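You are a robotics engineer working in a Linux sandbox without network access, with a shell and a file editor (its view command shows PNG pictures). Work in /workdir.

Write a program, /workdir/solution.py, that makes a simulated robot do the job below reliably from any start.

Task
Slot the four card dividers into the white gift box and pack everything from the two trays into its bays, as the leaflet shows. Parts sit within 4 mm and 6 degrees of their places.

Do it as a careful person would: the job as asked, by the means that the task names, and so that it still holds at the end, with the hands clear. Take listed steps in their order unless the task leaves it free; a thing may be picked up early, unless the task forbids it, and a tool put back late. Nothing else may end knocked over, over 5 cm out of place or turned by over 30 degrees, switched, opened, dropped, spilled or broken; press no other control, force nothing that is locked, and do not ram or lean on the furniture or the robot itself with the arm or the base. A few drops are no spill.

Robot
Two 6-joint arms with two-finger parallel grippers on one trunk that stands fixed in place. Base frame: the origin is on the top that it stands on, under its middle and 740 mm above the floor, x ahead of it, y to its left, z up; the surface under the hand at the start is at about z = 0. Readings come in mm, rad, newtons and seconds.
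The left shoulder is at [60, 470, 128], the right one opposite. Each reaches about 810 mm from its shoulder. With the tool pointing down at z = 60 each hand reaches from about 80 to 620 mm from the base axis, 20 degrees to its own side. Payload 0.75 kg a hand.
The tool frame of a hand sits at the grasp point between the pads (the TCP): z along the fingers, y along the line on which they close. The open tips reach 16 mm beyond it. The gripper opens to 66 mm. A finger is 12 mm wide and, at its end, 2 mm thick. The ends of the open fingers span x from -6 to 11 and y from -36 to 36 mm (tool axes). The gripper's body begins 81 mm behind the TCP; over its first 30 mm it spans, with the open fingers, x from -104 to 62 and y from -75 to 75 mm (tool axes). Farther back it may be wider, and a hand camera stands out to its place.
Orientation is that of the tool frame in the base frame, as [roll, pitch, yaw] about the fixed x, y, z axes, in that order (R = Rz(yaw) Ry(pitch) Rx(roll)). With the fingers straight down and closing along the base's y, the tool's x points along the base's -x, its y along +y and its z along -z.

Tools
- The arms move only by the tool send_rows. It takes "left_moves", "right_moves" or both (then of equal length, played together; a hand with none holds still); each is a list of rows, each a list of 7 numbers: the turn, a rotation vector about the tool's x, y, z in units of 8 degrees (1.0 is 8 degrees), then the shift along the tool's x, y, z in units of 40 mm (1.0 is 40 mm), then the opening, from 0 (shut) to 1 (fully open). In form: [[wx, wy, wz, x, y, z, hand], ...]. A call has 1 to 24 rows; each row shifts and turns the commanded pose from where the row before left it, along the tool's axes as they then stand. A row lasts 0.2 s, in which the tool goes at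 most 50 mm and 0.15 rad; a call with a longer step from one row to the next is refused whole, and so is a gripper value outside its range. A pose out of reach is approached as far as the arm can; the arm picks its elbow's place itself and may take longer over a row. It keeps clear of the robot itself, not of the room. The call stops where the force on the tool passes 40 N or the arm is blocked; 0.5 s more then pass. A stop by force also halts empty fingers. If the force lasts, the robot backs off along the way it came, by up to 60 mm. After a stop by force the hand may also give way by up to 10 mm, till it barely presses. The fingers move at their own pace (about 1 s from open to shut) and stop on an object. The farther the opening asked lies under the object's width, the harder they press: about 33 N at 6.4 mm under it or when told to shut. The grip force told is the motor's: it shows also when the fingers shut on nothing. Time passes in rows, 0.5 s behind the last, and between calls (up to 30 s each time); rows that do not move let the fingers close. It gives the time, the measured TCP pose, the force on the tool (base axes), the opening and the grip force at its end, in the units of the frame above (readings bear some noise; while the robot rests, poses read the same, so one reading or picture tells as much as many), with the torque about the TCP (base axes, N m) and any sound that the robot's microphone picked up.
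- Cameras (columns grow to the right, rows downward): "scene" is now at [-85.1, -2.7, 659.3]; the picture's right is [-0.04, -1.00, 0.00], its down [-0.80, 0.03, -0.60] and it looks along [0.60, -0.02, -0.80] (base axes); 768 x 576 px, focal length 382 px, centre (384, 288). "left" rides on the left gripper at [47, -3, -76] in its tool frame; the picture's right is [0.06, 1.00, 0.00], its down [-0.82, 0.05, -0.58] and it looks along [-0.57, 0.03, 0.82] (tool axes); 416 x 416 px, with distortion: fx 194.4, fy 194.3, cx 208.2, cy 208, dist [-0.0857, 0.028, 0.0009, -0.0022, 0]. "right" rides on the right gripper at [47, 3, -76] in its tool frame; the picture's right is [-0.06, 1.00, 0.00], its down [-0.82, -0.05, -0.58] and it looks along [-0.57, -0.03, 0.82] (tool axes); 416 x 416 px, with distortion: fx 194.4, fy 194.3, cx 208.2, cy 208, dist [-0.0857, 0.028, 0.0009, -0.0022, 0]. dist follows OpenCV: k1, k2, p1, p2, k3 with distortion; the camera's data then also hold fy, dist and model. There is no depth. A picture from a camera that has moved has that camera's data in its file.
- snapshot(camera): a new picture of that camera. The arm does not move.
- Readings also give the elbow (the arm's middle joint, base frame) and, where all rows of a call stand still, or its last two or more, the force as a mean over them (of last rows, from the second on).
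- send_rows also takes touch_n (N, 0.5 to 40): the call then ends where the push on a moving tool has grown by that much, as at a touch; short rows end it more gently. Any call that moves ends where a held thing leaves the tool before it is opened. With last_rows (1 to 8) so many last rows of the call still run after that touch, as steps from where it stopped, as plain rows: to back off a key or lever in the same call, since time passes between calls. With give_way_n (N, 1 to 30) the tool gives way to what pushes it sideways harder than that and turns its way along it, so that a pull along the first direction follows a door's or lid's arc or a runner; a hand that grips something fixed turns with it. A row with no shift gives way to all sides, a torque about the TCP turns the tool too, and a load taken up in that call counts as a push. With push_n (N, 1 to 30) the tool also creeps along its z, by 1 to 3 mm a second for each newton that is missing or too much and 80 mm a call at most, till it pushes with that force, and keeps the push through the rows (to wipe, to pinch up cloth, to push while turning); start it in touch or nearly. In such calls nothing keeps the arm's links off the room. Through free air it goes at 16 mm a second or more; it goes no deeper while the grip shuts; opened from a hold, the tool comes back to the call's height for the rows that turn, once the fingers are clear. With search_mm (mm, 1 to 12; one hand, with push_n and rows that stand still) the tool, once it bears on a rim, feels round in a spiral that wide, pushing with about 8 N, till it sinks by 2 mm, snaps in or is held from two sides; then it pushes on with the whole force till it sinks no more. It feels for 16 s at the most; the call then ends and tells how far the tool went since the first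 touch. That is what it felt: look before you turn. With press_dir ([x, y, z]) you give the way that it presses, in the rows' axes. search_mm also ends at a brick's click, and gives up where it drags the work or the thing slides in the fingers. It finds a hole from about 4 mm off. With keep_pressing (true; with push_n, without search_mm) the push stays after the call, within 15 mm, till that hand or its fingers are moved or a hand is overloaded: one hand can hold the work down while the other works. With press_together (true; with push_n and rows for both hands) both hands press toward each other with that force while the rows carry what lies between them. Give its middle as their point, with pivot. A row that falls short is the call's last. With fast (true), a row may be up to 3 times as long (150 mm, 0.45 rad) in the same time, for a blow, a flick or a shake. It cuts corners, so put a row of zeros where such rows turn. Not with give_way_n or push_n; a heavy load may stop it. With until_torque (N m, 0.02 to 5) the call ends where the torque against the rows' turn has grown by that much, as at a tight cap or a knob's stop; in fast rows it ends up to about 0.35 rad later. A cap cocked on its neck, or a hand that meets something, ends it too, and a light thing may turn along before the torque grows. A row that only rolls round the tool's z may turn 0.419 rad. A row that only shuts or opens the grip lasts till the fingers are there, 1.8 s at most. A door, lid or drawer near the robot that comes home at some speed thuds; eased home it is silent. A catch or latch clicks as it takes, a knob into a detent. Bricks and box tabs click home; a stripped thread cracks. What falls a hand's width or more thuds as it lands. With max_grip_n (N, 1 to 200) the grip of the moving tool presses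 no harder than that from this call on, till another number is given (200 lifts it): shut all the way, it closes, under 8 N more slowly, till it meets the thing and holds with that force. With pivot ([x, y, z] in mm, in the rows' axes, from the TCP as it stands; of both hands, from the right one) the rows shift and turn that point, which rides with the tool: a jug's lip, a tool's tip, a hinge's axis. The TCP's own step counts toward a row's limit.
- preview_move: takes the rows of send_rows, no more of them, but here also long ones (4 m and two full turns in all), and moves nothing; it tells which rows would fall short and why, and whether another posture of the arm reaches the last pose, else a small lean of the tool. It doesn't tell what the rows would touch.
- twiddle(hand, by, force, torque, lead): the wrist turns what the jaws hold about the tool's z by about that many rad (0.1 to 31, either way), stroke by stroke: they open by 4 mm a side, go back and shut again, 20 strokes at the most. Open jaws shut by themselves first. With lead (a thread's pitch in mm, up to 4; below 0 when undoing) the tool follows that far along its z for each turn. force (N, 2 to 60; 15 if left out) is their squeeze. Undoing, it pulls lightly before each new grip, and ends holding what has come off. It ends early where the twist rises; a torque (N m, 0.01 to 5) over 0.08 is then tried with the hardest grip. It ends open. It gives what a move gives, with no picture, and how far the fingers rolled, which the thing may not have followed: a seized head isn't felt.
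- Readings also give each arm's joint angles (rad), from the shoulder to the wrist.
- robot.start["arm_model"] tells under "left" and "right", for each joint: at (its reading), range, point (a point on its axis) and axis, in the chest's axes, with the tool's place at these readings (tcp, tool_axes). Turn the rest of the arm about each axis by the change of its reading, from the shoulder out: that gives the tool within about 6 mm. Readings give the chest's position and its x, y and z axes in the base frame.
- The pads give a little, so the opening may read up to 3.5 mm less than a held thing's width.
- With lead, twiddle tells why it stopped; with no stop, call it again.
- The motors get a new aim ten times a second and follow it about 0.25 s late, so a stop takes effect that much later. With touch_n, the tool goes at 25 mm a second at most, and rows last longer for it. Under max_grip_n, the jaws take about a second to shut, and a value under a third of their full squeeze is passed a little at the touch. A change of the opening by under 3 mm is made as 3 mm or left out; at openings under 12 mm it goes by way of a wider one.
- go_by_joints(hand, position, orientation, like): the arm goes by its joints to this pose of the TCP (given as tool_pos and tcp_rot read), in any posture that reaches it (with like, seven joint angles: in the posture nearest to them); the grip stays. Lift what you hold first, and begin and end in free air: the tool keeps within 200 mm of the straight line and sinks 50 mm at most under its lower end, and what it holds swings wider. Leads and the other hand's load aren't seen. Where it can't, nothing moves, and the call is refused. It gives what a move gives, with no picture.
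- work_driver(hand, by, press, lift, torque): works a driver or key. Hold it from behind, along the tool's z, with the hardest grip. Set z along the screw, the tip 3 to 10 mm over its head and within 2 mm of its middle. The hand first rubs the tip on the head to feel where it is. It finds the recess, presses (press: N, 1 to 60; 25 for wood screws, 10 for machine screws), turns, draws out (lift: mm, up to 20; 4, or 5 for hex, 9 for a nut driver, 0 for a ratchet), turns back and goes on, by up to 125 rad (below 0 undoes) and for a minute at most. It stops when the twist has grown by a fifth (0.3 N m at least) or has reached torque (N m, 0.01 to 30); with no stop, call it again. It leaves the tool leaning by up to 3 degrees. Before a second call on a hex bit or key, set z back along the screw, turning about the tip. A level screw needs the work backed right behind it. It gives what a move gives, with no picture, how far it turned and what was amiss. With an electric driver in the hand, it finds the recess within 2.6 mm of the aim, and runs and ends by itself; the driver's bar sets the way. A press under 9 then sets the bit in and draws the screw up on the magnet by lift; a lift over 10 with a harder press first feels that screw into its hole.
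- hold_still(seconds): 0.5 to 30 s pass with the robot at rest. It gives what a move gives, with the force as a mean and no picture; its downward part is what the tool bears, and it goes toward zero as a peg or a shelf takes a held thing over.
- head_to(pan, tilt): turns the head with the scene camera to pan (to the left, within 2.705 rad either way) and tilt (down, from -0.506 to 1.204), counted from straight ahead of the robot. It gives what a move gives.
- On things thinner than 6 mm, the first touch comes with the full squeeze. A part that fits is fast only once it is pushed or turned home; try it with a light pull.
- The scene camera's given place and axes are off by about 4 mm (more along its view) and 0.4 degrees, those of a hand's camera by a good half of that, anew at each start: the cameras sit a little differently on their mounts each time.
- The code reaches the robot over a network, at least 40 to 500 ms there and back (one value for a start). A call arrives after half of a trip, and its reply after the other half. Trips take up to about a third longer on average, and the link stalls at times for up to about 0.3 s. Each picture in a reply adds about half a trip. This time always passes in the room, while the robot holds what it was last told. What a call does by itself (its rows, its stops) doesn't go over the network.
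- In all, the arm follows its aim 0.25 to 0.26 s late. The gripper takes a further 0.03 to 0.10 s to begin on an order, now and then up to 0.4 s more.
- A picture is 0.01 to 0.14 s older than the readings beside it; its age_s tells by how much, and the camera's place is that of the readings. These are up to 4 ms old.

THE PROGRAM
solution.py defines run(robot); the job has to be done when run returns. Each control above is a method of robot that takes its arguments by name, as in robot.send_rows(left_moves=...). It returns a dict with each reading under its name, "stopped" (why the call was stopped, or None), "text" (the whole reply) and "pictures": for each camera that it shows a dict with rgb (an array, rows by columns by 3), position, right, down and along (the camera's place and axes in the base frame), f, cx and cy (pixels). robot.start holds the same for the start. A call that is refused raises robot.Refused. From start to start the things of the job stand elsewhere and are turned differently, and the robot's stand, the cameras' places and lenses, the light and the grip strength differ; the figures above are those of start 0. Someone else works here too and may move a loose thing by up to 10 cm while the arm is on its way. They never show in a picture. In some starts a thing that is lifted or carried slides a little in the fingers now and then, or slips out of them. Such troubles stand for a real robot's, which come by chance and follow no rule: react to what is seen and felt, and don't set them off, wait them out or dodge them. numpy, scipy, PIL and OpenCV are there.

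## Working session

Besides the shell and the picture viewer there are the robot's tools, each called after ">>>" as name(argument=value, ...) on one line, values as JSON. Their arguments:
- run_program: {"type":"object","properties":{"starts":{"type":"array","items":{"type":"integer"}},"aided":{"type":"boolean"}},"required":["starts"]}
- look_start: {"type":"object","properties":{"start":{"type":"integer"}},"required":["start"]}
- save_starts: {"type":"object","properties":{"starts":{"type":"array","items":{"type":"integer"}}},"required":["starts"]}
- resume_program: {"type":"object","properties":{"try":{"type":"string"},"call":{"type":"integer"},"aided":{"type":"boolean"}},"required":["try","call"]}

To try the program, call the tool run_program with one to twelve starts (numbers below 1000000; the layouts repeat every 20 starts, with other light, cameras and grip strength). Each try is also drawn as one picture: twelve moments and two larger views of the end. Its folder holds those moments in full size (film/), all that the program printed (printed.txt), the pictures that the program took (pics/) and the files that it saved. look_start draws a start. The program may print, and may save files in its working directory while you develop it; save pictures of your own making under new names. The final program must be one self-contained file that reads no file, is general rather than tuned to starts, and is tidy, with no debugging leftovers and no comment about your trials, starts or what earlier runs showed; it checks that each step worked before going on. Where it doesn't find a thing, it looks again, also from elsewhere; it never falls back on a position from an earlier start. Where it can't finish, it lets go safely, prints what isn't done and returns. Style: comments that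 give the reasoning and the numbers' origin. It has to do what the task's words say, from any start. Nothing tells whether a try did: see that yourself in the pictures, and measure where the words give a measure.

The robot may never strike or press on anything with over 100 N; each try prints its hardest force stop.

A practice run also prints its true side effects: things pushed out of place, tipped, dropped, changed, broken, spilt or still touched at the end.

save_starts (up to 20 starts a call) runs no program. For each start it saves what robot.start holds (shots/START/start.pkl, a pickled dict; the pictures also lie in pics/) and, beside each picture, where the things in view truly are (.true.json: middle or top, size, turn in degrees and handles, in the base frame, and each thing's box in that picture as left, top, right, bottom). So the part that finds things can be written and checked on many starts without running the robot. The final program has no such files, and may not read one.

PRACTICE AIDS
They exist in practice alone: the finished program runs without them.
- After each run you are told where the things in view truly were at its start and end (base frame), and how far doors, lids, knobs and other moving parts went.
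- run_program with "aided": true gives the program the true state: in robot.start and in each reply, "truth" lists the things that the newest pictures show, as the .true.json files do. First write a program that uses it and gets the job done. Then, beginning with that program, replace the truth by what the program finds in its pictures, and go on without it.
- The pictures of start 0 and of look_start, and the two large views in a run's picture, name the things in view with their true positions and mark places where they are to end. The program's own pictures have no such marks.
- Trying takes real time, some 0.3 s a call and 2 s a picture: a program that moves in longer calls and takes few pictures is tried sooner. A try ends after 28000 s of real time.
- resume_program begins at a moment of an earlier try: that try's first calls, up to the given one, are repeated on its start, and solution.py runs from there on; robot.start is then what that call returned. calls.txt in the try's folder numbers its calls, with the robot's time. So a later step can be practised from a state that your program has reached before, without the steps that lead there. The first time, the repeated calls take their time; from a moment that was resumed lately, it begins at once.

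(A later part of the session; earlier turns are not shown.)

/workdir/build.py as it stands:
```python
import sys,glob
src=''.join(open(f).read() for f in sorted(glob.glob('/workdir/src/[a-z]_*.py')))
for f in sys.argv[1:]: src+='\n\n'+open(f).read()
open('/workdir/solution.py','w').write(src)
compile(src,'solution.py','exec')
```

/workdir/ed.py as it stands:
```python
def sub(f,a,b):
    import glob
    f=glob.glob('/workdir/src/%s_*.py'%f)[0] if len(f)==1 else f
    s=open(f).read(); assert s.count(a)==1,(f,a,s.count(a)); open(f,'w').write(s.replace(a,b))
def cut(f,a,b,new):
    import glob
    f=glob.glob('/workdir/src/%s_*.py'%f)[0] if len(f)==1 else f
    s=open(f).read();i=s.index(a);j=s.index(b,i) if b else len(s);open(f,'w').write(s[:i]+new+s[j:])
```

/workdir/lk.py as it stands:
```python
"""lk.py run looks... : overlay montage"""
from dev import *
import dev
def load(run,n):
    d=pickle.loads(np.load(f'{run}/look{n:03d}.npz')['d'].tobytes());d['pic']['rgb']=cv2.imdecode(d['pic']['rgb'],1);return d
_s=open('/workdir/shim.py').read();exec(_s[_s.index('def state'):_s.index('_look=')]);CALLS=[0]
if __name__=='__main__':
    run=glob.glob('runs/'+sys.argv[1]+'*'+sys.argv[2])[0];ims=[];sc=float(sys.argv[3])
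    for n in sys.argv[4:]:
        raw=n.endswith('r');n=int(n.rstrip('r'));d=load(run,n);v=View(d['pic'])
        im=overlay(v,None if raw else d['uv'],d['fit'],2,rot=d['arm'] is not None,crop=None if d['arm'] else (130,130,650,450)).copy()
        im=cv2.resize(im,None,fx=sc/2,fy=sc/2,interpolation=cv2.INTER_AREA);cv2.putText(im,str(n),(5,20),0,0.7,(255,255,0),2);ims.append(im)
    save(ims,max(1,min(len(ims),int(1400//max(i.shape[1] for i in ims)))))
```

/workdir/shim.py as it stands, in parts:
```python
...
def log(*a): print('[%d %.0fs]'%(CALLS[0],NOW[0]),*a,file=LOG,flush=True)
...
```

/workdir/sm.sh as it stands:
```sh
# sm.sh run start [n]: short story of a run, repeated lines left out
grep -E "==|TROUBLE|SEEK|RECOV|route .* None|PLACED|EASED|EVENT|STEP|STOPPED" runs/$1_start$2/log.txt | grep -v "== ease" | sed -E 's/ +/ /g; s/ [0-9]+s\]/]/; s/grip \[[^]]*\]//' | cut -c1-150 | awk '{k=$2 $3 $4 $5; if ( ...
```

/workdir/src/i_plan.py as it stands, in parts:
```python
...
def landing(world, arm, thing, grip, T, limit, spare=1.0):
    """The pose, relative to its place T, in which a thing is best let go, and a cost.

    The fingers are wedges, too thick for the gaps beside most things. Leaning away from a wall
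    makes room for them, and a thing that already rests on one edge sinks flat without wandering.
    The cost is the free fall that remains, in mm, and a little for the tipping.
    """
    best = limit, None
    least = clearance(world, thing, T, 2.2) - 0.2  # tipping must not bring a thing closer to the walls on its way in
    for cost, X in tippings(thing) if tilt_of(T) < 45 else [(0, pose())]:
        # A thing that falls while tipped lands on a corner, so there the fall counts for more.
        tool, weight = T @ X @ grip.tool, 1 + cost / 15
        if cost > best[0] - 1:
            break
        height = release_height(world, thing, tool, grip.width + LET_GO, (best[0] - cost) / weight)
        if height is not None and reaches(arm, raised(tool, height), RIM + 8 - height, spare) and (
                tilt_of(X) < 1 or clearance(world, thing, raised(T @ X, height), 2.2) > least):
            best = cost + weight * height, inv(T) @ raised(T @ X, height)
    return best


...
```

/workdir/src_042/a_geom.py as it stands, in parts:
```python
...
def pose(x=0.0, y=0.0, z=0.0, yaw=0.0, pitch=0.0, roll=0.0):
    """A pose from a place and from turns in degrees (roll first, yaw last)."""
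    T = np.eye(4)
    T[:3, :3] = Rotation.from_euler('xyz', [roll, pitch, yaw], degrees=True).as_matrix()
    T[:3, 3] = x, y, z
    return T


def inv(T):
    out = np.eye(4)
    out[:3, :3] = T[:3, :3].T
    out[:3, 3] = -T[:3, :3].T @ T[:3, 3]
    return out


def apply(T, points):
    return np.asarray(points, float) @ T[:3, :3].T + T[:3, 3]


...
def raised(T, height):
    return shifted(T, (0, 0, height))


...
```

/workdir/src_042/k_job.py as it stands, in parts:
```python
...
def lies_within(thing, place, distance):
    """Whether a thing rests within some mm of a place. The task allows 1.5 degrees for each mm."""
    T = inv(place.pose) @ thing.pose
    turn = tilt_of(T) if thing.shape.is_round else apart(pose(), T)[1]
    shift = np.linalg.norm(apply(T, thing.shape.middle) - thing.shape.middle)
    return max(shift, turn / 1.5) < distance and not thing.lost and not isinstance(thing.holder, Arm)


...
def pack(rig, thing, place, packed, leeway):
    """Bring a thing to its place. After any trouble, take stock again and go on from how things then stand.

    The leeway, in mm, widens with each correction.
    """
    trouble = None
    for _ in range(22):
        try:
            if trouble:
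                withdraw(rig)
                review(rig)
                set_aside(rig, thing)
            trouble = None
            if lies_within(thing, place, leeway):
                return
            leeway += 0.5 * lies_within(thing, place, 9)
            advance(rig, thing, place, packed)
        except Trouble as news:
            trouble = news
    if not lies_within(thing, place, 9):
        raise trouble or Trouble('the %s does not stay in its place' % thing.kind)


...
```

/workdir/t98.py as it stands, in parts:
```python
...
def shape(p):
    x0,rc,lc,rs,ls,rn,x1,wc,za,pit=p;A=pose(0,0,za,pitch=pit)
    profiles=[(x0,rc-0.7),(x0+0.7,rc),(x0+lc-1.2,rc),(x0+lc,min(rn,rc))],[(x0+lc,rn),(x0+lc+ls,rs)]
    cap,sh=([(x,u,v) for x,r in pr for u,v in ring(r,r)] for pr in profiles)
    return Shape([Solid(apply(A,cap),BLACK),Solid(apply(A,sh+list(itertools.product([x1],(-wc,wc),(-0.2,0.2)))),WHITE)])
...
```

```bash
cd /workdir && cp src_042/i_plan.py src/i_plan.py; cat > t110.py <<'E'
"""t110.py runs : release poses by place, and the believed drift"""
import re,glob,sys,numpy as np,collections
np.set_printoptions(precision=1,suppress=True,linewidth=200)
def vec(s): return [np.array(x.split(),float) for x in re.findall(r'\[([-\d. ]+)\]',s)]
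R=collections.defaultdict(list);E=collections.Counter()
for f in sorted(sum((glob.glob('runs/%s_start*/log.txt'%r) for r in sys.argv[1:]),[])):
    for l in open(f):
        if ' release ' in l: rel,at=vec(l)
        if '== ease' in l: E[l.split()[4]]+=1
        if 'PLACED' in l and at[2]>0: R[l.split()[3],int(round(at[1]/15)*15)].append(np.r_[rel[2:5],vec(l)[0][[0,1,5]]])
for k,v in R.items():
    a=np.array(v);print('%-8s%5d n%d'%(*k,len(a)),'z,roll,pitch',a.mean(0)[:3],'|pitch|',np.abs(a[:,2]).max().round(),'drift',a.mean(0)[3:],'sd',a.std(0)[3:],'max',np.abs(a[:,3:]).max(0))
print(E)
E
python3 t110.py 041
```

```text
short      75 n13 z,roll,pitch [0. 0. 0.] |pitch| 0.0 drift [ 0.  -0.3 -0. ] sd [0.2 0.3 0.1] max [0.3 0.6 0.2]
short     -60 n10 z,roll,pitch [0. 0. 0.] |pitch| 0.0 drift [-0.1 -0.1  0. ] sd [0.2 0.3 0.1] max [0.3 0.5 0.4]
short      30 n17 z,roll,pitch [0. 0. 0.] |pitch| 0.0 drift [ 0.1 -0.2 -0.1] sd [0.2 0.4 0.1] max [0.5 1.  0.2]
long        0 n10 z,roll,pitch [0. 0. 0.] |pitch| 0.0 drift [-0.1  0.  -0. ] sd [0.2 0.  0.1] max [0.5 0.1 0.1]
tube      105 n10 z,roll,pitch [25.5  8.  -4.5] |pitch| 5.0 drift [-1.7 -1.9  1.1] sd [0.6 1.  0.8] max [2.7 4.3 2.5]
tube       60 n10 z,roll,pitch [18.4  0.   0. ] |pitch| 0.0 drift [-1.   0.4  0.2] sd [0.4 0.8 0.6] max [1.7 1.5 1. ]
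charger   105 n10 z,roll,pitch [25.4  8.   0. ] |pitch| 0.0 drift [-0.1 -0.1  0.4] sd [1.  0.4 0.4] max [2.3 0.9 1. ]
charger    60 n10 z,roll,pitch [20.  0.  0.] |pitch| 0.0 drift [-0.3  0.4 -0.3] sd [0.6 0.5 0.6] max [1.8 1.4 1.1]
insert    -90 n10 z,roll,pitch [0. 0. 0.] |pitch| 0.0 drift [0.3 0.1 0. ] sd [0.4 0.2 0. ] max [0.8 0.5 0.1]
dental     15 n10 z,roll,pitch [ 4.6 20.   0. ] |pitch| 0.0 drift [-0.3 -1.8 -0.1] sd [0.5 0.7 0.2] max [1.1 3.5 0.4]
cotton    -45 n10 z,roll,pitch [  4.6 -19.6   0. ] |pitch| 0.0 drift [-0.4  1.7 -0. ] sd [0.4 0.8 0.3] max [1.3 2.6 0.6]
comb      -15 n10 z,roll,pitch [10.1  0.  -1. ] |pitch| 5.0 drift [-0.3 -0.2 -0.2] sd [0.2 0.7 0.4] max [0.7 1.2 0.8]
cable      15 n10 z,roll,pitch [ 6.7 20.   0. ] |pitch| 0.0 drift [ 0.3 -2.1  0.2] sd [0.7 0.9 1.2] max [1.4 3.4 2. ]
tea       -30 n10 z,roll,pitch [ 5.2 -6.4  1. ] |pitch| 5.0 drift [0.2 0.9 0.1] sd [0.2 1.  0.4] max [0.5 2.3 1.1]
towel      15 n10 z,roll,pitch [ 5.1 14.4  0. ] |pitch| 0.0 drift [-0.2 -1.6 -0. ] sd [0.7 0.6 0.3] max [1.3 2.6 0.4]
towel     -30 n10 z,roll,pitch [ 15.4   0.  -10. ] |pitch| 15.0 drift [-0.9 -0.4 -0.1] sd [0.6 0.4 0.2] max [2.4 1.  0.4]
battery  -105 n10 z,roll,pitch [10.6  0.   0. ] |pitch| 0.0 drift [-0.1  0.6  0.2] sd [0.5 0.8 0.1] max [1.  2.2 0.4]
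battery   -75 n10 z,roll,pitch [14.2  0.   0. ] |pitch| 0.0 drift [-0.4  0.1 -0.1] sd [0.5 0.4 0.2] max [1.4 1.  0.4]
bottle   -105 n10 z,roll,pitch [0. 0. 0.] |pitch| 0.0 drift [ 0.1 -0.1  0. ] sd [0.5 0.2 0. ] max [1.1 0.4 0. ]
bottle    -75 n10 z,roll,pitch [0. 0. 0.] |pitch| 0.0 drift [ 0.5 -0.5  0. ] sd [0.6 0.3 0. ] max [1.2 1.  0. ]
battery   195 n1 z,roll,pitch [0. 0. 0.] |pitch| 0.0 drift [0.3 0.1 0. ] sd [0. 0. 0.] max [0.3 0.1 0. ]
battery    30 n1 z,roll,pitch [0. 0. 0.] |pitch| 0.0 drift [-0.1  0.1  0. ] sd [0. 0. 0.] max [0.1 0.1 0. ]
Counter({'towel': 22, 'cotton': 21, 'dental': 18, 'tube': 7, 'tea': 2, 'charger': 1, 'cable': 1})
```

```bash
cd /workdir && cat > e84.py <<'E'
from ed import *
sub('i',"""            best = cost + weight * height, inv(T) @ raised(T @ X, height)
""","""            # Falling flat undoes only about half of the lengthwise shift that the tipping makes.
            shift = (apply(X, thing.shape.middle) - thing.shape.middle)[0]
            best = cost + weight * height, pose(-shift / 2) @ inv(T) @ raised(T @ X, height)
""")
sub('k',"The leeway, in mm, widens with each correction.","The leeway, in mm, widens toward 5 with each correction, so that a slight misfit in the pictures can't prolong it.")
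sub('k',"leeway += 0.5 * lies_within(thing, place, 9)","leeway += (5 - leeway) / 6 * lies_within(thing, place, 9)")
E
python3 e84.py; python3 build.py shim.py; sed -n '1,3p;400,403p' runs/042_start79/calls.txt | cut -c1-200; cat runs/042_start*/calls.txt | sed -E 's/[0-9.-]+//g' | cut -c1-100 | sort | uniq -c | sort -rn | head; cat drops.py | cut -c1-220
```

```text
1 0.8 s go_by_joints
2 4.1 s send_rows
3 4.9 s go_by_joints
400 674.9 s send_rows
401 675.0 s snapshot
402 676.6 s send_rows
403 678.0 s send_rows
   9762   s send_rows
   4495   s snapshot
     21   s go_by_joints
# dev only: let things go in the air, to practise the recovery
SEED=1;_full=list(PACKING);_run2=run;_ps2=pack_step;_take=take;DROP=[None];PLAN={}
def take(rig,arm,thing,grip):
    _take(rig,arm,thing,grip);f,DROP[0]=DROP[0],None
    if f is None: return
    if f>=0: rig.travel(arm,rig.above(arm,shifted(arm.pose,f*(rig.world.box.middle-arm.pose[:3,3])*(1,1,0)),CLEAR))
    rig.fingers(arm,grip.width+4);rig.fingers(arm,0);raise Trouble('EVENT dropped %s %s'%(thing.kind,f))
def pack_step(rig,step,packed):
    DROP[0]=PLAN[step]
    try: _ps2(rig,step,packed);log('STEP OK')
    except Trouble as e:
        log('STEP FAILED',e);finish(rig)
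        for t in rig.world.things:
            if t.lost: rig.world.put(t,None,pose(2000,0),spread(1,1))
look_over=lambda *a:None
def run(robot):
    r=np.random.default_rng(int(abs(robot.start['left_tool_pos'][0]*1e4+robot.start['right_tool_pos'][1]*10))+SEED)
    ns=sorted(r.choice([0,3,4,5,6,8,9,10,12,13,16,18],4,False,p=np.array([2,2,1.5,1.5,2,1,1,1,1,1,3,2])/19));ns=sorted(set(ns)|({8} if 18 in ns else set()))
    p=[(int(n),float(r.choice([0,.15,.3,.45,.6,.75]))) for n in ns]
    PLAN.update({_full[n]:f for n,f in p});PACKING[:]=list(PLAN);log('PLAN',p);_run2(robot)
```

```bash
cd /workdir && python3 build.py shim.py drops.py; rm -rf runs/03[3-9]_*; df -h . | tail -1
```

```text
/dev/vda        252G   27G   55G  33% /
```

>>> run_program(starts=[920,921,922,923,924,925,926,927], aided=true)

```text
start 920: the program ran to its end; ended at 1447 s after 678 calls; force stops 0; side effects: none; picture: runs/044_start920/film.png
truly, at the start (base frame, mm): white gift box middle [377.0, -21.0, 31.0], turned -78.0 degrees; short divider middle [442.0, 290.0, 22.0], turned -90.0 degrees; short divider middle [410.0, 290.0, 22.0], turned -90.0 degrees; short divider middle [378.0, 291.0, 22.0], turned -90.0 degrees; long divider middle [474.0, 290.0, 22.0], turned -90.0 degrees; bottle insert middle [259.0, 204.0, 19.0], turned -90.0 degrees; gift bottle middle [255.0, -384.0, 46.0], turned -87.0 degrees; gift bottle middle [258.0, -444.0, 46.0], turned -87.0 degrees; spare battery middle [287.0, 399.0, 36.0], turned -90.0 degrees; travel charger middle [322.0, 283.0, 16.0], turned -90.0 degrees; cream gift tube middle [418.0, -223.0, 18.0], turned -87.0 degrees; spare battery middle [286.0, 341.0, 36.0], turned -90.0 degrees; travel charger middle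 [258.0, 284.0, 16.0], turned -90.0 degrees; cream gift tube middle [422.0, -287.0, 18.0], turned -87.0 degrees; coiled cable middle [325.0, 203.0, 13.0], turned 0.0 degrees; tea carton middle [329.0, -411.0, 19.0], turned 3.0 degrees
truly, at the end (base frame, mm): white gift box middle [374.0, -23.0, 31.0], turned -77.0 degrees; short divider middle [442.0, 290.0, 22.0], turned -90.0 degrees; short divider middle [410.0, 290.0, 22.0], turned -90.0 degrees; short divider middle [386.0, -78.0, 22.0], turned 13.0 degrees; long divider middle [474.0, 290.0, 22.0], turned -90.0 degrees; bottle insert middle [336.0, -126.0, 19.0], turned 103.0 degrees; gift bottle middle [255.0, -384.0, 46.0], turned -87.0 degrees; gift bottle middle [258.0, -444.0, 46.0], turned -87.0 degrees; spare battery middle [287.0, 399.0, 36.0], turned -90.0 degrees; travel charger middle [322.0, 283.0, 16.0], turned -90.0 degrees; cream gift tube middle [419.0, -224.0, 18.0], turned -84.0 degrees; spare battery middle [430.0, -121.0, 36.0], turned -77.0 degrees; travel charger middle [258.0, 284.0, 16.0], turned -90.0 degrees; cream gift tube middle [422.0, -288.0, 18.0], turned -85.0 degrees; coiled cable middle [325.0, 203.0, 13.0], turned 0.0 degrees; tea carton middle [329.0, -411.0, 19.0], turned 3.0 degrees

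start 921: the program ran to its end; ended at 2039 s after 646 calls; force stops 0; side effects: none; picture: runs/044_start921/film.png
truly, at the start (base frame, mm): white gift box middle [342.0, -49.0, 31.0], turned -92.0 degrees; short divider middle [439.0, 248.0, 22.0], turned -91.0 degrees; short divider middle [407.0, 248.0, 22.0], turned -91.0 degrees; short divider middle [375.0, 249.0, 22.0], turned -91.0 degrees; long divider middle [471.0, 247.0, 22.0], turned -91.0 degrees; bottle insert middle [255.0, 164.0, 19.0], turned -91.0 degrees; gift bottle middle [251.0, -383.0, 46.0], turned -92.0 degrees; gift bottle middle [250.0, -443.0, 46.0], turned -92.0 degrees; spare battery middle [285.0, 359.0, 36.0], turned -91.0 degrees; travel charger middle [318.0, 242.0, 16.0], turned -91.0 degrees; cream gift tube middle [426.0, -235.0, 18.0], turned -92.0 degrees; spare battery middle [284.0, 301.0, 36.0], turned -91.0 degrees; travel charger middle [254.0, 244.0, 16.0], turned -91.0 degrees; cream gift tube middle [425.0, -299.0, 18.0], turned -92.0 degrees; coiled cable middle [321.0, 162.0, 13.0], turned -1.0 degrees; tea carton middle [323.0, -415.0, 19.0], turned -2.0 degrees
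truly, at the end (base frame, mm): white gift box middle [319.0, -69.0, 31.0], turned -91.0 degrees; short divider middle [439.0, 248.0, 22.0], turned -91.0 degrees; short divider middle [407.0, 248.0, 22.0], turned -91.0 degrees; short divider middle [375.0, 249.0, 22.0], turned -91.0 degrees; long divider middle [471.0, 247.0, 22.0], turned -91.0 degrees; bottle insert middle [257.0, -161.0, 19.0], turned -91.0 degrees; gift bottle middle [251.0, -383.0, 46.0], turned -92.0 degrees; gift bottle middle [250.0, -443.0, 46.0], turned -92.0 degrees; spare battery middle [285.0, 359.0, 36.0], turned -91.0 degrees; travel charger middle [318.0, 242.0, 16.0], turned -91.0 degrees; cream gift tube middle [352.0, 40.0, 19.0], turned -95.0 degrees; spare battery middle [284.0, 301.0, 36.0], turned -91.0 degrees; travel charger middle [254.0, 244.0, 16.0], turned -91.0 degrees; cream gift tube middle [349.0, -41.0, 18.0], turned -70.0 degrees; coiled cable middle [286.0, -19.0, 13.0], turned 34.0 degrees; tea carton middle [323.0, -415.0, 19.0], turned -2.0 degrees
The tube does not seem to sit exactly in its place.

start 922: the program ran to its end; ended at 1305 s after 631 calls; force stops 0; side effects: none; picture: runs/044_start922/film.png
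truly, at the start (base frame, mm): white gift box middle [323.0, -42.0, 31.0], turned -90.0 degrees; short divider middle [433.0, 265.0, 22.0], turned -87.0 degrees; short divider middle [401.0, 263.0, 22.0], turned -87.0 degrees; short divider middle [369.0, 262.0, 22.0], turned -87.0 degrees; long divider middle [465.0, 266.0, 22.0], turned -87.0 degrees; bottle insert middle [255.0, 168.0, 19.0], turned -87.0 degrees; gift bottle middle [252.0, -422.0, 46.0], turned -91.0 degrees; gift bottle middle [251.0, -482.0, 46.0], turned -91.0 degrees; spare battery middle [272.0, 365.0, 36.0], turned -87.0 degrees; travel charger middle [313.0, 251.0, 16.0], turned -87.0 degrees; cream gift tube middle [425.0, -272.0, 18.0], turned -91.0 degrees; spare battery middle [275.0, 307.0, 36.0], turned -87.0 degrees; travel charger middle [249.0, 248.0, 16.0], turned -87.0 degrees; cream gift tube middle [424.0, -336.0, 18.0], turned -91.0 degrees; coiled cable middle [321.0, 171.0, 13.0], turned 3.0 degrees; tea carton middle [324.0, -453.0, 19.0], turned -1.0 degrees
truly, at the end (base frame, mm): white gift box middle [323.0, -48.0, 31.0], turned -91.0 degrees; short divider middle [433.0, 265.0, 22.0], turned -87.0 degrees; short divider middle [401.0, 263.0, 22.0], turned -87.0 degrees; short divider middle [322.0, -105.0, 22.0], turned -1.0 degrees; long divider middle [465.0, 266.0, 22.0], turned -87.0 degrees; bottle insert middle [255.0, 170.0, 19.0], turned -85.0 degrees; gift bottle middle [252.0, -422.0, 46.0], turned -91.0 degrees; gift bottle middle [251.0, -482.0, 46.0], turned -91.0 degrees; spare battery middle [272.0, 365.0, 36.0], turned -87.0 degrees; travel charger middle [263.0, 59.0, 16.0], turned 89.0 degrees; cream gift tube middle [356.0, 10.0, 18.0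], turned -90.0 degrees; spare battery middle [355.0, -156.0, 36.0], turned -91.0 degrees; travel charger middle [249.0, 248.0, 16.0], turned -87.0 degrees; cream gift tube middle [424.0, -336.0, 18.0], turned -91.0 degrees; coiled cable middle [322.0, 171.0, 13.0], turned 2.0 degrees; tea carton middle [324.0, -453.0, 19.0], turned -1.0 degrees

start 923: the program ran to its end; ended at 1430 s after 652 calls; force stops 0; side effects: none; picture: runs/044_start923/film.png
truly, at the start (base frame, mm): white gift box middle [339.0, -73.0, 31.0], turned -95.0 degrees; short divider middle [437.0, 267.0, 22.0], turned -92.0 degrees; short divider middle [405.0, 268.0, 22.0], turned -92.0 degrees; short divider middle [373.0, 269.0, 22.0], turned -92.0 degrees; long divider middle [470.0, 266.0, 22.0], turned -92.0 degrees; bottle insert middle [252.0, 185.0, 19.0], turned -92.0 degrees; gift bottle middle [254.0, -425.0, 46.0], turned -91.0 degrees; gift bottle middle [254.0, -485.0, 46.0], turned -91.0 degrees; spare battery middle [284.0, 380.0, 36.0], turned -92.0 degrees; travel charger middle [317.0, 263.0, 16.0], turned -92.0 degrees; cream gift tube middle [427.0, -274.0, 18.0], turned -91.0 degrees; spare battery middle [283.0, 322.0, 36.0], turned -92.0 degrees; travel charger middle [253.0, 265.0, 16.0], turned -92.0 degrees; cream gift tube middle [426.0, -338.0, 18.0], turned -91.0 degrees; coiled cable middle [318.0, 183.0, 13.0], turned -2.0 degrees; tea carton middle [326.0, -455.0, 19.0], turned -1.0 degrees
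truly, at the end (base frame, mm): white gift box middle [337.0, -72.0, 31.0], turned -95.0 degrees; short divider middle [437.0, 267.0, 22.0], turned -92.0 degrees; short divider middle [405.0, 268.0, 22.0], turned -92.0 degrees; short divider middle [333.0, -129.0, 22.0], turned -5.0 degrees; long divider middle [470.0, 266.0, 22.0], turned -92.0 degrees; bottle insert middle [270.0, -158.0, 19.0], turned -96.0 degrees; gift bottle middle [268.0, -174.0, 46.0], turned 71.0 degrees; gift bottle middle [254.0, -485.0, 46.0], turned -91.0 degrees; spare battery middle [285.0, 380.0, 36.0], turned -92.0 degrees; travel charger middle [285.0, 37.0, 16.0], turned -95.0 degrees; cream gift tube middle [427.0, -274.0, 18.0], turned -91.0 degrees; spare battery middle [283.0, 322.0, 36.0], turned -92.0 degrees; travel charger middle [253.0, 265.0, 16.0], turned -92.0 degrees; cream gift tube middle [426.0, -338.0, 18.0], turned -91.0 degrees; coiled cable middle [318.0, 183.0, 13.0], turned -2.0 degrees; tea carton middle [274.0, -97.0, 19.0], turned -95.0 degrees

start 924: the program ran to its end; ended at 1145 s after 568 calls; force stops 0; side effects: none; picture: runs/044_start924/film.png
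truly, at the start (base frame, mm): white gift box middle [364.0, -41.0, 31.0], turned -95.0 degrees; short divider middle [440.0, 265.0, 22.0], turned -90.0 degrees; short divider middle [408.0, 265.0, 22.0], turned -90.0 degrees; short divider middle [376.0, 265.0, 22.0], turned -90.0 degrees; long divider middle [473.0, 265.0, 22.0], turned -90.0 degrees; bottle insert middle [258.0, 177.0, 19.0], turned -90.0 degrees; gift bottle middle [260.0, -390.0, 46.0], turned -90.0 degrees; gift bottle middle [260.0, -450.0, 46.0], turned -90.0 degrees; spare battery middle [284.0, 373.0, 36.0], turned -90.0 degrees; travel charger middle [320.0, 257.0, 16.0], turned -90.0 degrees; cream gift tube middle [431.0, -237.0, 18.0], turned -90.0 degrees; spare battery middle [284.0, 315.0, 36.0], turned -90.0 degrees; travel charger middle [256.0, 257.0, 16.0], turned -90.0 degrees; cream gift tube middle [431.0, -301.0, 18.0], turned -90.0 degrees; coiled cable middle [324.0, 177.0, 13.0], turned 0.0 degrees; tea carton middle [332.0, -420.0, 19.0], turned 0.0 degrees
truly, at the end (base frame, mm): white gift box middle [364.0, -41.0, 31.0], turned -95.0 degrees; short divider middle [440.0, 265.0, 22.0], turned -90.0 degrees; short divider middle [408.0, 265.0, 22.0], turned -90.0 degrees; short divider middle [376.0, 265.0, 22.0], turned -90.0 degrees; long divider middle [473.0, 265.0, 22.0], turned -90.0 degrees; bottle insert middle [297.0, -128.0, 19.0], turned 86.0 degrees; gift bottle middle [260.0, -390.0, 46.0], turned -90.0 degrees; gift bottle middle [260.0, -450.0, 46.0], turned -90.0 degrees; spare battery middle [284.0, 373.0, 36.0], turned -90.0 degrees; travel charger middle [312.0, 68.0, 16.0], turned -95.0 degrees; cream gift tube middle [431.0, -237.0, 18.0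], turned -90.0 degrees; spare battery middle [388.0, -152.0, 36.0], turned -95.0 degrees; travel charger middle [256.0, 258.0, 16.0], turned -89.0 degrees; cream gift tube middle [431.0, -301.0, 18.0], turned -90.0 degrees; coiled cable middle [324.0, 177.0, 13.0], turned 0.0 degrees; tea carton middle [301.0, -68.0, 19.0], turned -95.0 degrees

start 925: the program ran to its end; ended at 1317 s after 617 calls; force stops 0; side effects: none; picture: runs/044_start925/film.png
truly, at the start (base frame, mm): white gift box middle [335.0, -43.0, 31.0], turned -89.0 degrees; short divider middle [438.0, 262.0, 22.0], turned -91.0 degrees; short divider middle [406.0, 263.0, 22.0], turned -91.0 degrees; short divider middle [374.0, 263.0, 22.0], turned -91.0 degrees; long divider middle [471.0, 262.0, 22.0], turned -91.0 degrees; bottle insert middle [255.0, 177.0, 19.0], turned -91.0 degrees; gift bottle middle [250.0, -381.0, 46.0], turned -93.0 degrees; gift bottle middle [246.0, -441.0, 46.0], turned -93.0 degrees; spare battery middle [284.0, 372.0, 36.0], turned -91.0 degrees; travel charger middle [318.0, 256.0, 16.0], turned -91.0 degrees; cream gift tube middle [429.0, -239.0, 18.0], turned -93.0 degrees; spare battery middle [283.0, 314.0, 36.0], turned -91.0 degrees; travel charger middle [254.0, 257.0, 16.0], turned -91.0 degrees; cream gift tube middle [425.0, -302.0, 18.0], turned -93.0 degrees; coiled cable middle [321.0, 176.0, 13.0], turned -1.0 degrees; tea carton middle [320.0, -415.0, 19.0], turned -3.0 degrees
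truly, at the end (base frame, mm): white gift box middle [336.0, -44.0, 31.0], turned -89.0 degrees; short divider middle [438.0, 262.0, 22.0], turned -91.0 degrees; short divider middle [406.0, 263.0, 22.0], turned -91.0 degrees; short divider middle [337.0, -101.0, 22.0], turned 1.0 degrees; long divider middle [471.0, 262.0, 22.0], turned -91.0 degrees; bottle insert middle [255.0, 177.0, 19.0], turned -91.0 degrees; gift bottle middle [250.0, -381.0, 46.0], turned -93.0 degrees; gift bottle middle [246.0, -441.0, 46.0], turned -93.0 degrees; spare battery middle [284.0, 372.0, 36.0], turned -91.0 degrees; travel charger middle [274.0, 60.0, 16.0], turned -90.0 degrees; cream gift tube middle [367.0, 9.0, 18.0], turned -87.0 degrees; spare battery middle [283.0, 314.0, 36.0], turned -91.0 degrees; travel charger middle [254.0, 257.0, 16.0], turned -91.0 degrees; cream gift tube middle [425.0, -302.0, 18.0], turned -93.0 degrees; coiled cable middle [275.0, -34.0, 13.0], turned -89.0 degrees; tea carton middle [320.0, -415.0, 19.0], turned -3.0 degrees
The tube does not seem to sit exactly in its place.

start 926: the program ran to its end; ended at 2727 s after 1239 calls; force stops 0; side effects: none; picture: runs/044_start926/film.png
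truly, at the start (base frame, mm): white gift box middle [326.0, -45.0, 31.0], turned -93.0 degrees; short divider middle [439.0, 249.0, 22.0], turned -90.0 degrees; short divider middle [407.0, 249.0, 22.0], turned -90.0 degrees; short divider middle [375.0, 250.0, 22.0], turned -90.0 degrees; long divider middle [472.0, 249.0, 22.0], turned -90.0 degrees; bottle insert middle [256.0, 163.0, 19.0], turned -90.0 degrees; gift bottle middle [245.0, -389.0, 46.0], turned -95.0 degrees; gift bottle middle [240.0, -449.0, 46.0], turned -95.0 degrees; spare battery middle [284.0, 358.0, 36.0], turned -90.0 degrees; travel charger middle [319.0, 242.0, 16.0], turned -90.0 degrees; cream gift tube middle [428.0, -252.0, 18.0], turned -95.0 degrees; spare battery middle [283.0, 300.0, 36.0], turned -90.0 degrees; travel charger middle [255.0, 243.0, 16.0], turned -90.0 degrees; cream gift tube middle [423.0, -315.0, 18.0], turned -95.0 degrees; coiled cable middle [322.0, 162.0, 13.0], turned 0.0 degrees; tea carton middle [314.0, -425.0, 19.0], turned -5.0 degrees
truly, at the end (base frame, mm): white gift box middle [326.0, -43.0, 31.0], turned -93.0 degrees; short divider middle [444.0, 255.0, 23.0], turned -91.0 degrees; short divider middle [413.0, 255.0, 22.0], turned -91.0 degrees; short divider middle [381.0, 255.0, 22.0], turned -91.0 degrees; long divider middle [454.0, 211.0, 24.0], turned -91.0 degrees; bottle insert middle [261.0, -132.0, 19.0], turned -94.0 degrees; gift bottle middle [260.0, -148.0, 46.0], turned 88.0 degrees; gift bottle middle [240.0, -449.0, 46.0], turned -95.0 degrees; spare battery middle [291.0, 364.0, 36.0], turned -91.0 degrees; travel charger middle [272.0, 62.0, 16.0], turned -96.0 degrees; cream gift tube middle [428.0, -252.0, 18.0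], turned -95.0 degrees; spare battery middle [132.0, -3.0, 50.0], turned 45.0 degrees; travel charger middle [255.0, 260.0, 16.0], turned -88.0 degrees; cream gift tube middle [423.0, -315.0, 18.0], turned -95.0 degrees; coiled cable middle [330.0, 166.0, 13.0], turned -3.0 degrees; tea carton middle [315.0, -426.0, 19.0], turned -5.0 degrees

start 927: the program ran to its end; ended at 972 s after 491 calls; force stops 0; side effects: none; picture: runs/044_start927/film.png
truly, at the start (base frame, mm): white gift box middle [340.0, -36.0, 31.0], turned -85.0 degrees; short divider middle [436.0, 261.0, 22.0], turned -89.0 degrees; short divider middle [404.0, 261.0, 22.0], turned -89.0 degrees; short divider middle [372.0, 260.0, 22.0], turned -89.0 degrees; long divider middle [468.0, 262.0, 22.0], turned -89.0 degrees; bottle insert middle [255.0, 170.0, 19.0], turned -89.0 degrees; gift bottle middle [250.0, -387.0, 46.0], turned -89.0 degrees; gift bottle middle [251.0, -447.0, 46.0], turned -89.0 degrees; spare battery middle [278.0, 367.0, 36.0], turned -89.0 degrees; travel charger middle [316.0, 251.0, 16.0], turned -89.0 degrees; cream gift tube middle [419.0, -233.0, 18.0], turned -89.0 degrees; spare battery middle [279.0, 309.0, 36.0], turned -89.0 degrees; travel charger middle [252.0, 250.0, 16.0], turned -89.0 degrees; cream gift tube middle [420.0, -297.0, 18.0], turned -89.0 degrees; coiled cable middle [321.0, 171.0, 13.0], turned 1.0 degrees; tea carton middle [322.0, -417.0, 19.0], turned 1.0 degrees
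truly, at the end (base frame, mm): white gift box middle [338.0, -36.0, 31.0], turned -85.0 degrees; short divider middle [436.0, 261.0, 22.0], turned -89.0 degrees; short divider middle [405.0, 261.0, 22.0], turned -89.0 degrees; short divider middle [343.0, -92.0, 22.0], turned 5.0 degrees; long divider middle [468.0, 262.0, 22.0], turned -89.0 degrees; bottle insert middle [255.0, 170.0, 19.0], turned -89.0 degrees; gift bottle middle [250.0, -387.0, 46.0], turned -89.0 degrees; gift bottle middle [251.0, -447.0, 46.0], turned -89.0 degrees; spare battery middle [278.0, 367.0, 36.0], turned -89.0 degrees; travel charger middle [267.0, 63.0, 16.0], turned -85.0 degrees; cream gift tube middle [419.0, -233.0, 18.0], turned -89.0 degrees; spare battery middle [380.0, -141.0, 36.0], turned -85.0 degrees; travel charger middle [252.0, 250.0, 16.0], turned -89.0 degrees; cream gift tube middle [420.0, -297.0, 18.0], turned -89.0 degrees; coiled cable middle [277.0, -29.0, 13.0], turned -86.0 degrees; tea carton middle [322.0, -417.0, 19.0], turned 1.0 degrees
```

```bash
cd /workdir; for s in 920 921 922 923 924 925 926 927; do echo "$s: $(grep -E 'EVENT|STEP' runs/044_start$s/log.txt | sed -E 's/^\[[^]]*\] //; s/TROUBLE EVENT dropped//' | tr '\n' ';' | cut -c1-400)"; done; sh sm.sh 044 921 36 | cut -c1-130
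```

```text
920:  short divider 0.6;STEP OK; insert 0.45;STEP OK; dental kit 0.3;STEP OK; battery 0.0;STEP OK;
921:  tube 0.6;STEP OK; tube 0.45;STEP OK; insert 0.0;STEP OK; cable 0.6;STEP FAILED the cable cannot be found;
922:  short divider 0.45;STEP OK; tube 0.0;STEP OK; charger 0.45;STEP OK; battery 0.6;STEP OK;
923:  short divider 0.45;STEP OK; charger 0.15;STEP OK; insert 0.3;STEP OK; tea 0.15;STEP OK; bottle 0.45;STEP OK;
924:  charger 0.45;STEP OK; insert 0.3;STEP OK; tea 0.75;STEP OK; battery 0.75;STEP OK;
925:  short divider 0.75;STEP OK; tube 0.45;STEP OK; charger 0.45;STEP OK; cable 0.6;STEP OK;
926:  long divider 0.15;STEP FAILED no hand can take the long divider to its place; charger 0.45;STEP OK; insert 0.15;STEP OK; battery 0.45;STEP FAILED the battery is not where it should be; bottle 0.0;STEP OK;
927:  short divider 0.6;STEP OK; charger 0.3;STEP OK; cable 0.45;STEP OK; battery 0.3;STEP OK;
[34] == take tube right [ 421.8 -238.3 17. ]  [-0.3 0. -1.8] w 23.5
[51] TROUBLE EVENT dropped tube 0.6
[56] SEEK tube 0.90 False
[56] SEEK tube 0.90 False
[62] TROUBLE the tube cannot be found
[73] TROUBLE the tube cannot be found
[83] RECOVERED tube 81 s [ 379.3 -126.5 45.5] yaw -4 tilt 37 TRUE [ 43.5 -71.5 44.4] yaw 1 tilt 34 est [ 44.3 -73. 45.9]
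[83] == take tube right [ 379.3 -126.5 45.5]  [ -0.1 -36.8 -3.7] w 23.5
[117] PLACED tube 0.89/110 [-0.4 1.1 0. -0. 0.1 -0.1]
[117] == take tube left [135.5 1.1 13.9]  [-0. 0.1 -0.1] w 23.5
[167] PLACED tube 0.65/154 [-1. -2.4 0. 0. -0.4 1. ]
[167] STEP OK
[187] TROUBLE EVENT dropped tube 0.45
[193] SEEK tube 0.90 [ 9.8 -63.6 -112.4 0.2 0.5 18.3]
[193] SEEK tube 0.90 [ 9.8 -63.6 -112.4 0.2 0.5 18.3]
[199] RECOVERED tube 5 s [ 404.1 -254.1 17.9] yaw 17 tilt 0 TRUE [ 73.2 -200.5 18. ] yaw 19 tilt 2 est [ 72.8 -200.7 17.9]
[251] PLACED tube 0.53/142 [-0.5 -0. -0.1 -0. -0.1 0.5]
[251] STEP OK
[251] == take insert left [250.9 160.6 19.3]  [ 0.3 0.2 -1.3] w 3
[271] TROUBLE EVENT dropped insert 0.0
[276] SEEK insert 0.74 [ -0.9 1.2 -114.9 0.2 0.3 0.1]
[276] SEEK insert 0.74 [ -0.9 1.2 -114.9 0.2 0.3 0.1]
[282] RECOVERED insert 6 s [250.8 160. 19. ] yaw -2 tilt 0 TRUE [-96.9 206.5 19. ] yaw 0 tilt 0 est [-95.5 207.7 19. ]
[282] == take insert left [250.8 160. 19. ]  [-0. 0. -2.] w 3
[311] PLACED insert 0.91/182 [ 1.4 -0.4 0.1 0. -0.1 -0.2]
[311] == take insert right [136.4 -0.4 15.2]  [ 0. -0.1 -0.2] w 3
[372] PLACED insert 0.67/205 [0.1 0. 0. 0. 0. 0.1]
[372] == take cable left [317.3 159. 12.9]  [-0.4 -0.4 89. ] w 38
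[392] TROUBLE EVENT dropped cable 0.6
[397] SEEK cable 0.57 False
[397] SEEK cable 0.57 False
[403] RECOVERED cable 76 s [353.5 29.8 41.6] yaw 93 tilt 37 TRUE [10.1 80.4 39.2] yaw -86 tilt 93 est [12.7 81.1 41.9]
[403] route 0.9 s None
[427] TROUBLE the cable is not where it should be
[432] SEEK cable 0.15 False
[432] SEEK cable 0.15 False
```

```bash
cd /workdir && awk '/EVENT dropped battery/,/STEP FAILED the batt/' runs/044_start926/log.txt | grep -E "==|TROUBLE|RECOV|PLACED|route|EASED" | sed -E 's/ +/ /g; s/ [0-9]+s\]/]/' | cut -c1-150 | head -48; awk '/EVENT dropped long/,/STEP FAILED no/' runs/044_start926/log.txt | grep -E "==|TROUBLE|RECOV|PLACED|route|EASED" | sed -E 's/ +/ /g; s/ [0-9]+s\]/]/' | cut -c1-150 | head -5
```

```text
[396] TROUBLE EVENT dropped battery 0.45
[407] RECOVERED battery 19 s [298.5 214.3 18. ] yaw 35 tilt 90 TRUE [-44.5 253. 17.6] yaw 56 tilt 90 est [-46. 253.1 17.6]
[413] RECOVERED charger 2 s [251.6 254.3 16. ] yaw -1 tilt 0 TRUE [-93.4 290.5 15.6] yaw 3 tilt 0 est [-94.6 290.7 15.6]
[413] route 0.6 s None
[413] == ease battery [-14.9 0. -1.7 0. 0. 0. ]
[437] EASED battery 0.84/213 [-13.8 0.6 -1.3 0.6 -0.1 0.5]
[437] TROUBLE no hand can take the battery to its place
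[448] RECOVERED battery 4 s [299.5 214.7 18. ] yaw 35 tilt 90 TRUE [-43.1 253.1 17.9] yaw 69 tilt 90 est [-44.4 253.8 17.9]
[448] route 0.5 s None
[448] == ease battery [-9.6 0. -2.9 0. 0. 0. ]
[470] EASED battery 0.80/210 [-8.5 -0.9 -2.6 0. -0.1 -0.2]
[470] TROUBLE no hand can take the battery to its place
[481] RECOVERED battery 4 s [299.9 215.4 18. ] yaw 35 tilt 90 TRUE [-43.4 254.1 18. ] yaw 69 tilt 90 est [-44.1 254.5 18. ]
[481] route 0.5 s None
[481] == ease battery [-9.6 0. -2.9 0. 0. 0. ]
[506] EASED battery 0.80/209 [-8.3 -0.9 -2.7 -0. -0.1 -0.1]
[506] TROUBLE no hand can take the battery to its place
[517] RECOVERED battery 4 s [300.7 216. 18. ] yaw 35 tilt 90 TRUE [-42.4 254.1 18.1] yaw 68 tilt 90 est [-43.3 255.2 18.1]
[517] route 0.5 s None
[517] == ease battery [-9.6 0. -2.9 0. 0. 0. ]
[546] EASED battery 0.82/212 [-8. -0.5 -2.7 0.2 0.1 0.4]
[546] TROUBLE no hand can take the battery to its place
[557] RECOVERED battery 4 s [301.9 217. 18. ] yaw 35 tilt 90 TRUE [-41.6 256.2 18.1] yaw 69 tilt 90 est [-42.1 256.5 18.1]
[557] route 0.5 s None
[557] == ease battery [-3.4 0. -3.6 0. 0. 0. ]
[586] EASED battery 0.83/208 [-2.3 -0.9 -3.6 -0. -0.1 -0.2]
[586] TROUBLE no hand can take the battery to its place
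[597] RECOVERED battery 4 s [302.8 217.7 18. ] yaw 35 tilt 90 TRUE [-40.4 256.3 18.1] yaw 68 tilt 90 est [-41. 257.3 18.1]
[597] route 0.5 s None
[597] == ease battery [-3.4 0. -3.7 0. 0. 0. ]
[628] EASED battery 0.79/207 [-2.2 -1.1 -3.6 -0. -0. -0.2]
[628] TROUBLE no hand can take the battery to its place
[639] RECOVERED battery 4 s [304. 218.6 18. ] yaw 35 tilt 90 TRUE [-38.5 257.4 18.2] yaw 68 tilt 90 est [-40. 258.3 18.2]
[639] route 0.5 s None
[639] == ease battery [-3.4 0. -3.7 0. 0. 0. ]
[663] EASED battery 0.81/211 [-2.7 -0.9 -3.3 -0. -0.1 -0.2]
[663] TROUBLE no hand can take the battery to its place
[674] RECOVERED battery 4 s [304.3 219.4 18. ] yaw 35 tilt 90 TRUE [-38.8 258.3 18.2] yaw 68 tilt 90 est [-40. 259. 18.3]
[674] route 0.5 s None
[674] == ease battery [-4. 0. -3. 0. 0. 0.]
[697] EASED battery 0.81/209 [-3.3 -0.8 -2.7 0. -0. -0.2]
[697] TROUBLE no hand can take the battery to its place
[708] RECOVERED battery 4 s [304.6 220. 18. ] yaw 35 tilt 90 TRUE [-38.7 258.3 18.2] yaw 68 tilt 90 est [-39.8 259.7 18.3]
[708] route 0.5 s None
[708] == ease battery [-4. 0. -3. 0. 0. 0.]
[736] EASED battery 0.80/210 [-2.7 -0.9 -2.7 -0. -0.1 -0.3]
[736] TROUBLE no hand can take the battery to its place
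[747] RECOVERED battery 4 s [305.3 220.9 18. ] yaw 35 tilt 90 TRUE [-37.7 259.4 18.2] yaw 67 tilt 90 est [-38.9 260.6 18.3]
[51] TROUBLE EVENT dropped long divider 0.15
[68] RECOVERED long divider 350 s [453.9 180.3 26.8] yaw 0 tilt 32 TRUE [104. 257.1 25.9] yaw 2 tilt 20 est [109.7 228.8 26.8]
[68] route 0.6 s None
[68] == ease long divider [-4.5 8.2 3.5 0. 0. 0. ]
[89] EASED long divider 0.30/580 [-3.6 -1. 1.6 0.1 0.2 -1.4]
```

```bash
cd /workdir && awk '/EVENT dropped battery/,/STEP FAILED the batt/' runs/044_start926/log.txt | grep -B2 -E " drag" | grep -v "force \[ 0.  0. -3" | grep -v "^--" | sed -E 's/ +/ /g; s/ [0-9]+s\]/]/' | cut -c1-110 | head -12;  awk '/EVENT dropped battery/,/STEP FAILED the batt/' runs/044_start926/log.txt | grep -E "==|TROUBLE|RECOV|PLACED|EASED" | sed -E 's/ +/ /g; s/ [0-9]+s\]/]/' | cut -c1-150 | tail -9; export OMP_NUM_THREADS=1; n=$(awk '/EVENT dropped battery/,/STEP FAILED the batt/' runs/044_start926/log.txt | grep " look .* left" | head -1 | awk '{print $4}'); rm -f v/a.png; python3 lk.py 044 926 1.3 ${n}r 15r
```

```text
[431] force [ 1.9 1.4 -3. ] tip [312.3 226.9 32.4]
[432] drag [11.1 9.6 -0. ] 0.0 went [10.9 9.6 0. ]
[464] force [ 1.4 1.4 -3. ] tip [307.8 225.6 32.2]
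[465] drag [ 6. 7.8 -0. ] -0.2 went [ 5. 8.2 -0. ]
[500] force [ 1.9 1.1 -3. ] tip [308.8 225.3 32.3]
[501] drag [ 6. 7.7 -0. ] -0.0 went [5.8 7.7 0. ]
[540] force [ 2.1 1.7 -3. ] tip [313.6 230.7 32.4]
[541] drag [ 6. 7.7 -0. ] -0.0 went [ 9.3 11.4 0. ]
[580] force [ 2. 1.3 -3. ] tip [307.4 226.7 32.2]
[581] drag [ 0.5 4.8 -0. ] -0.1 went [ 2. 6.3 -0. ]
[622] force [ 2. 1.6 -3. ] tip [305.5 225.9 32.2]
[623] drag [ 0.5 4.8 -0. ] -0.1 went [ 0.2 4.6 -0. ]
[1065] RECOVERED battery 60 s [136.2 -1.1 50.3] yaw 180 tilt 90 TRUE [-195.8 29.8 50.1] yaw -41 tilt 90 est [-196.5 29.6 50.3]
[1065] == take battery right [136.2 -1.1 50.3] grip [18.5 -0. 45.3] [ -0. -45. 135.2] w 28.05
[1081] TROUBLE the battery is not where it should be
[1095] RECOVERED battery 60 s [137. -1.5 50.3] yaw 178 tilt 90 TRUE [-195.8 29.8 50. ] yaw -42 tilt 90 est [-196.5 29.4 50.2]
[1095] == take battery right [137. -1.5 50.3] grip [18.5 -0. 45.3] [ -0. -45. 135.3] w 28.05
[1111] TROUBLE the battery is not where it should be
[1124] RECOVERED battery 61 s [137.7 -1.5 50.3] yaw 6 tilt 90 TRUE [-195.8 29.8 49.9] yaw -42 tilt 90 est [-196.5 29.7 50.1]
[1124] == take battery right [137.7 -1.5 50.3] grip [18.5 -0. 45.3] [ 0. -45. 135.1] w 28.05
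[1140] TROUBLE the battery is not where it should be
```

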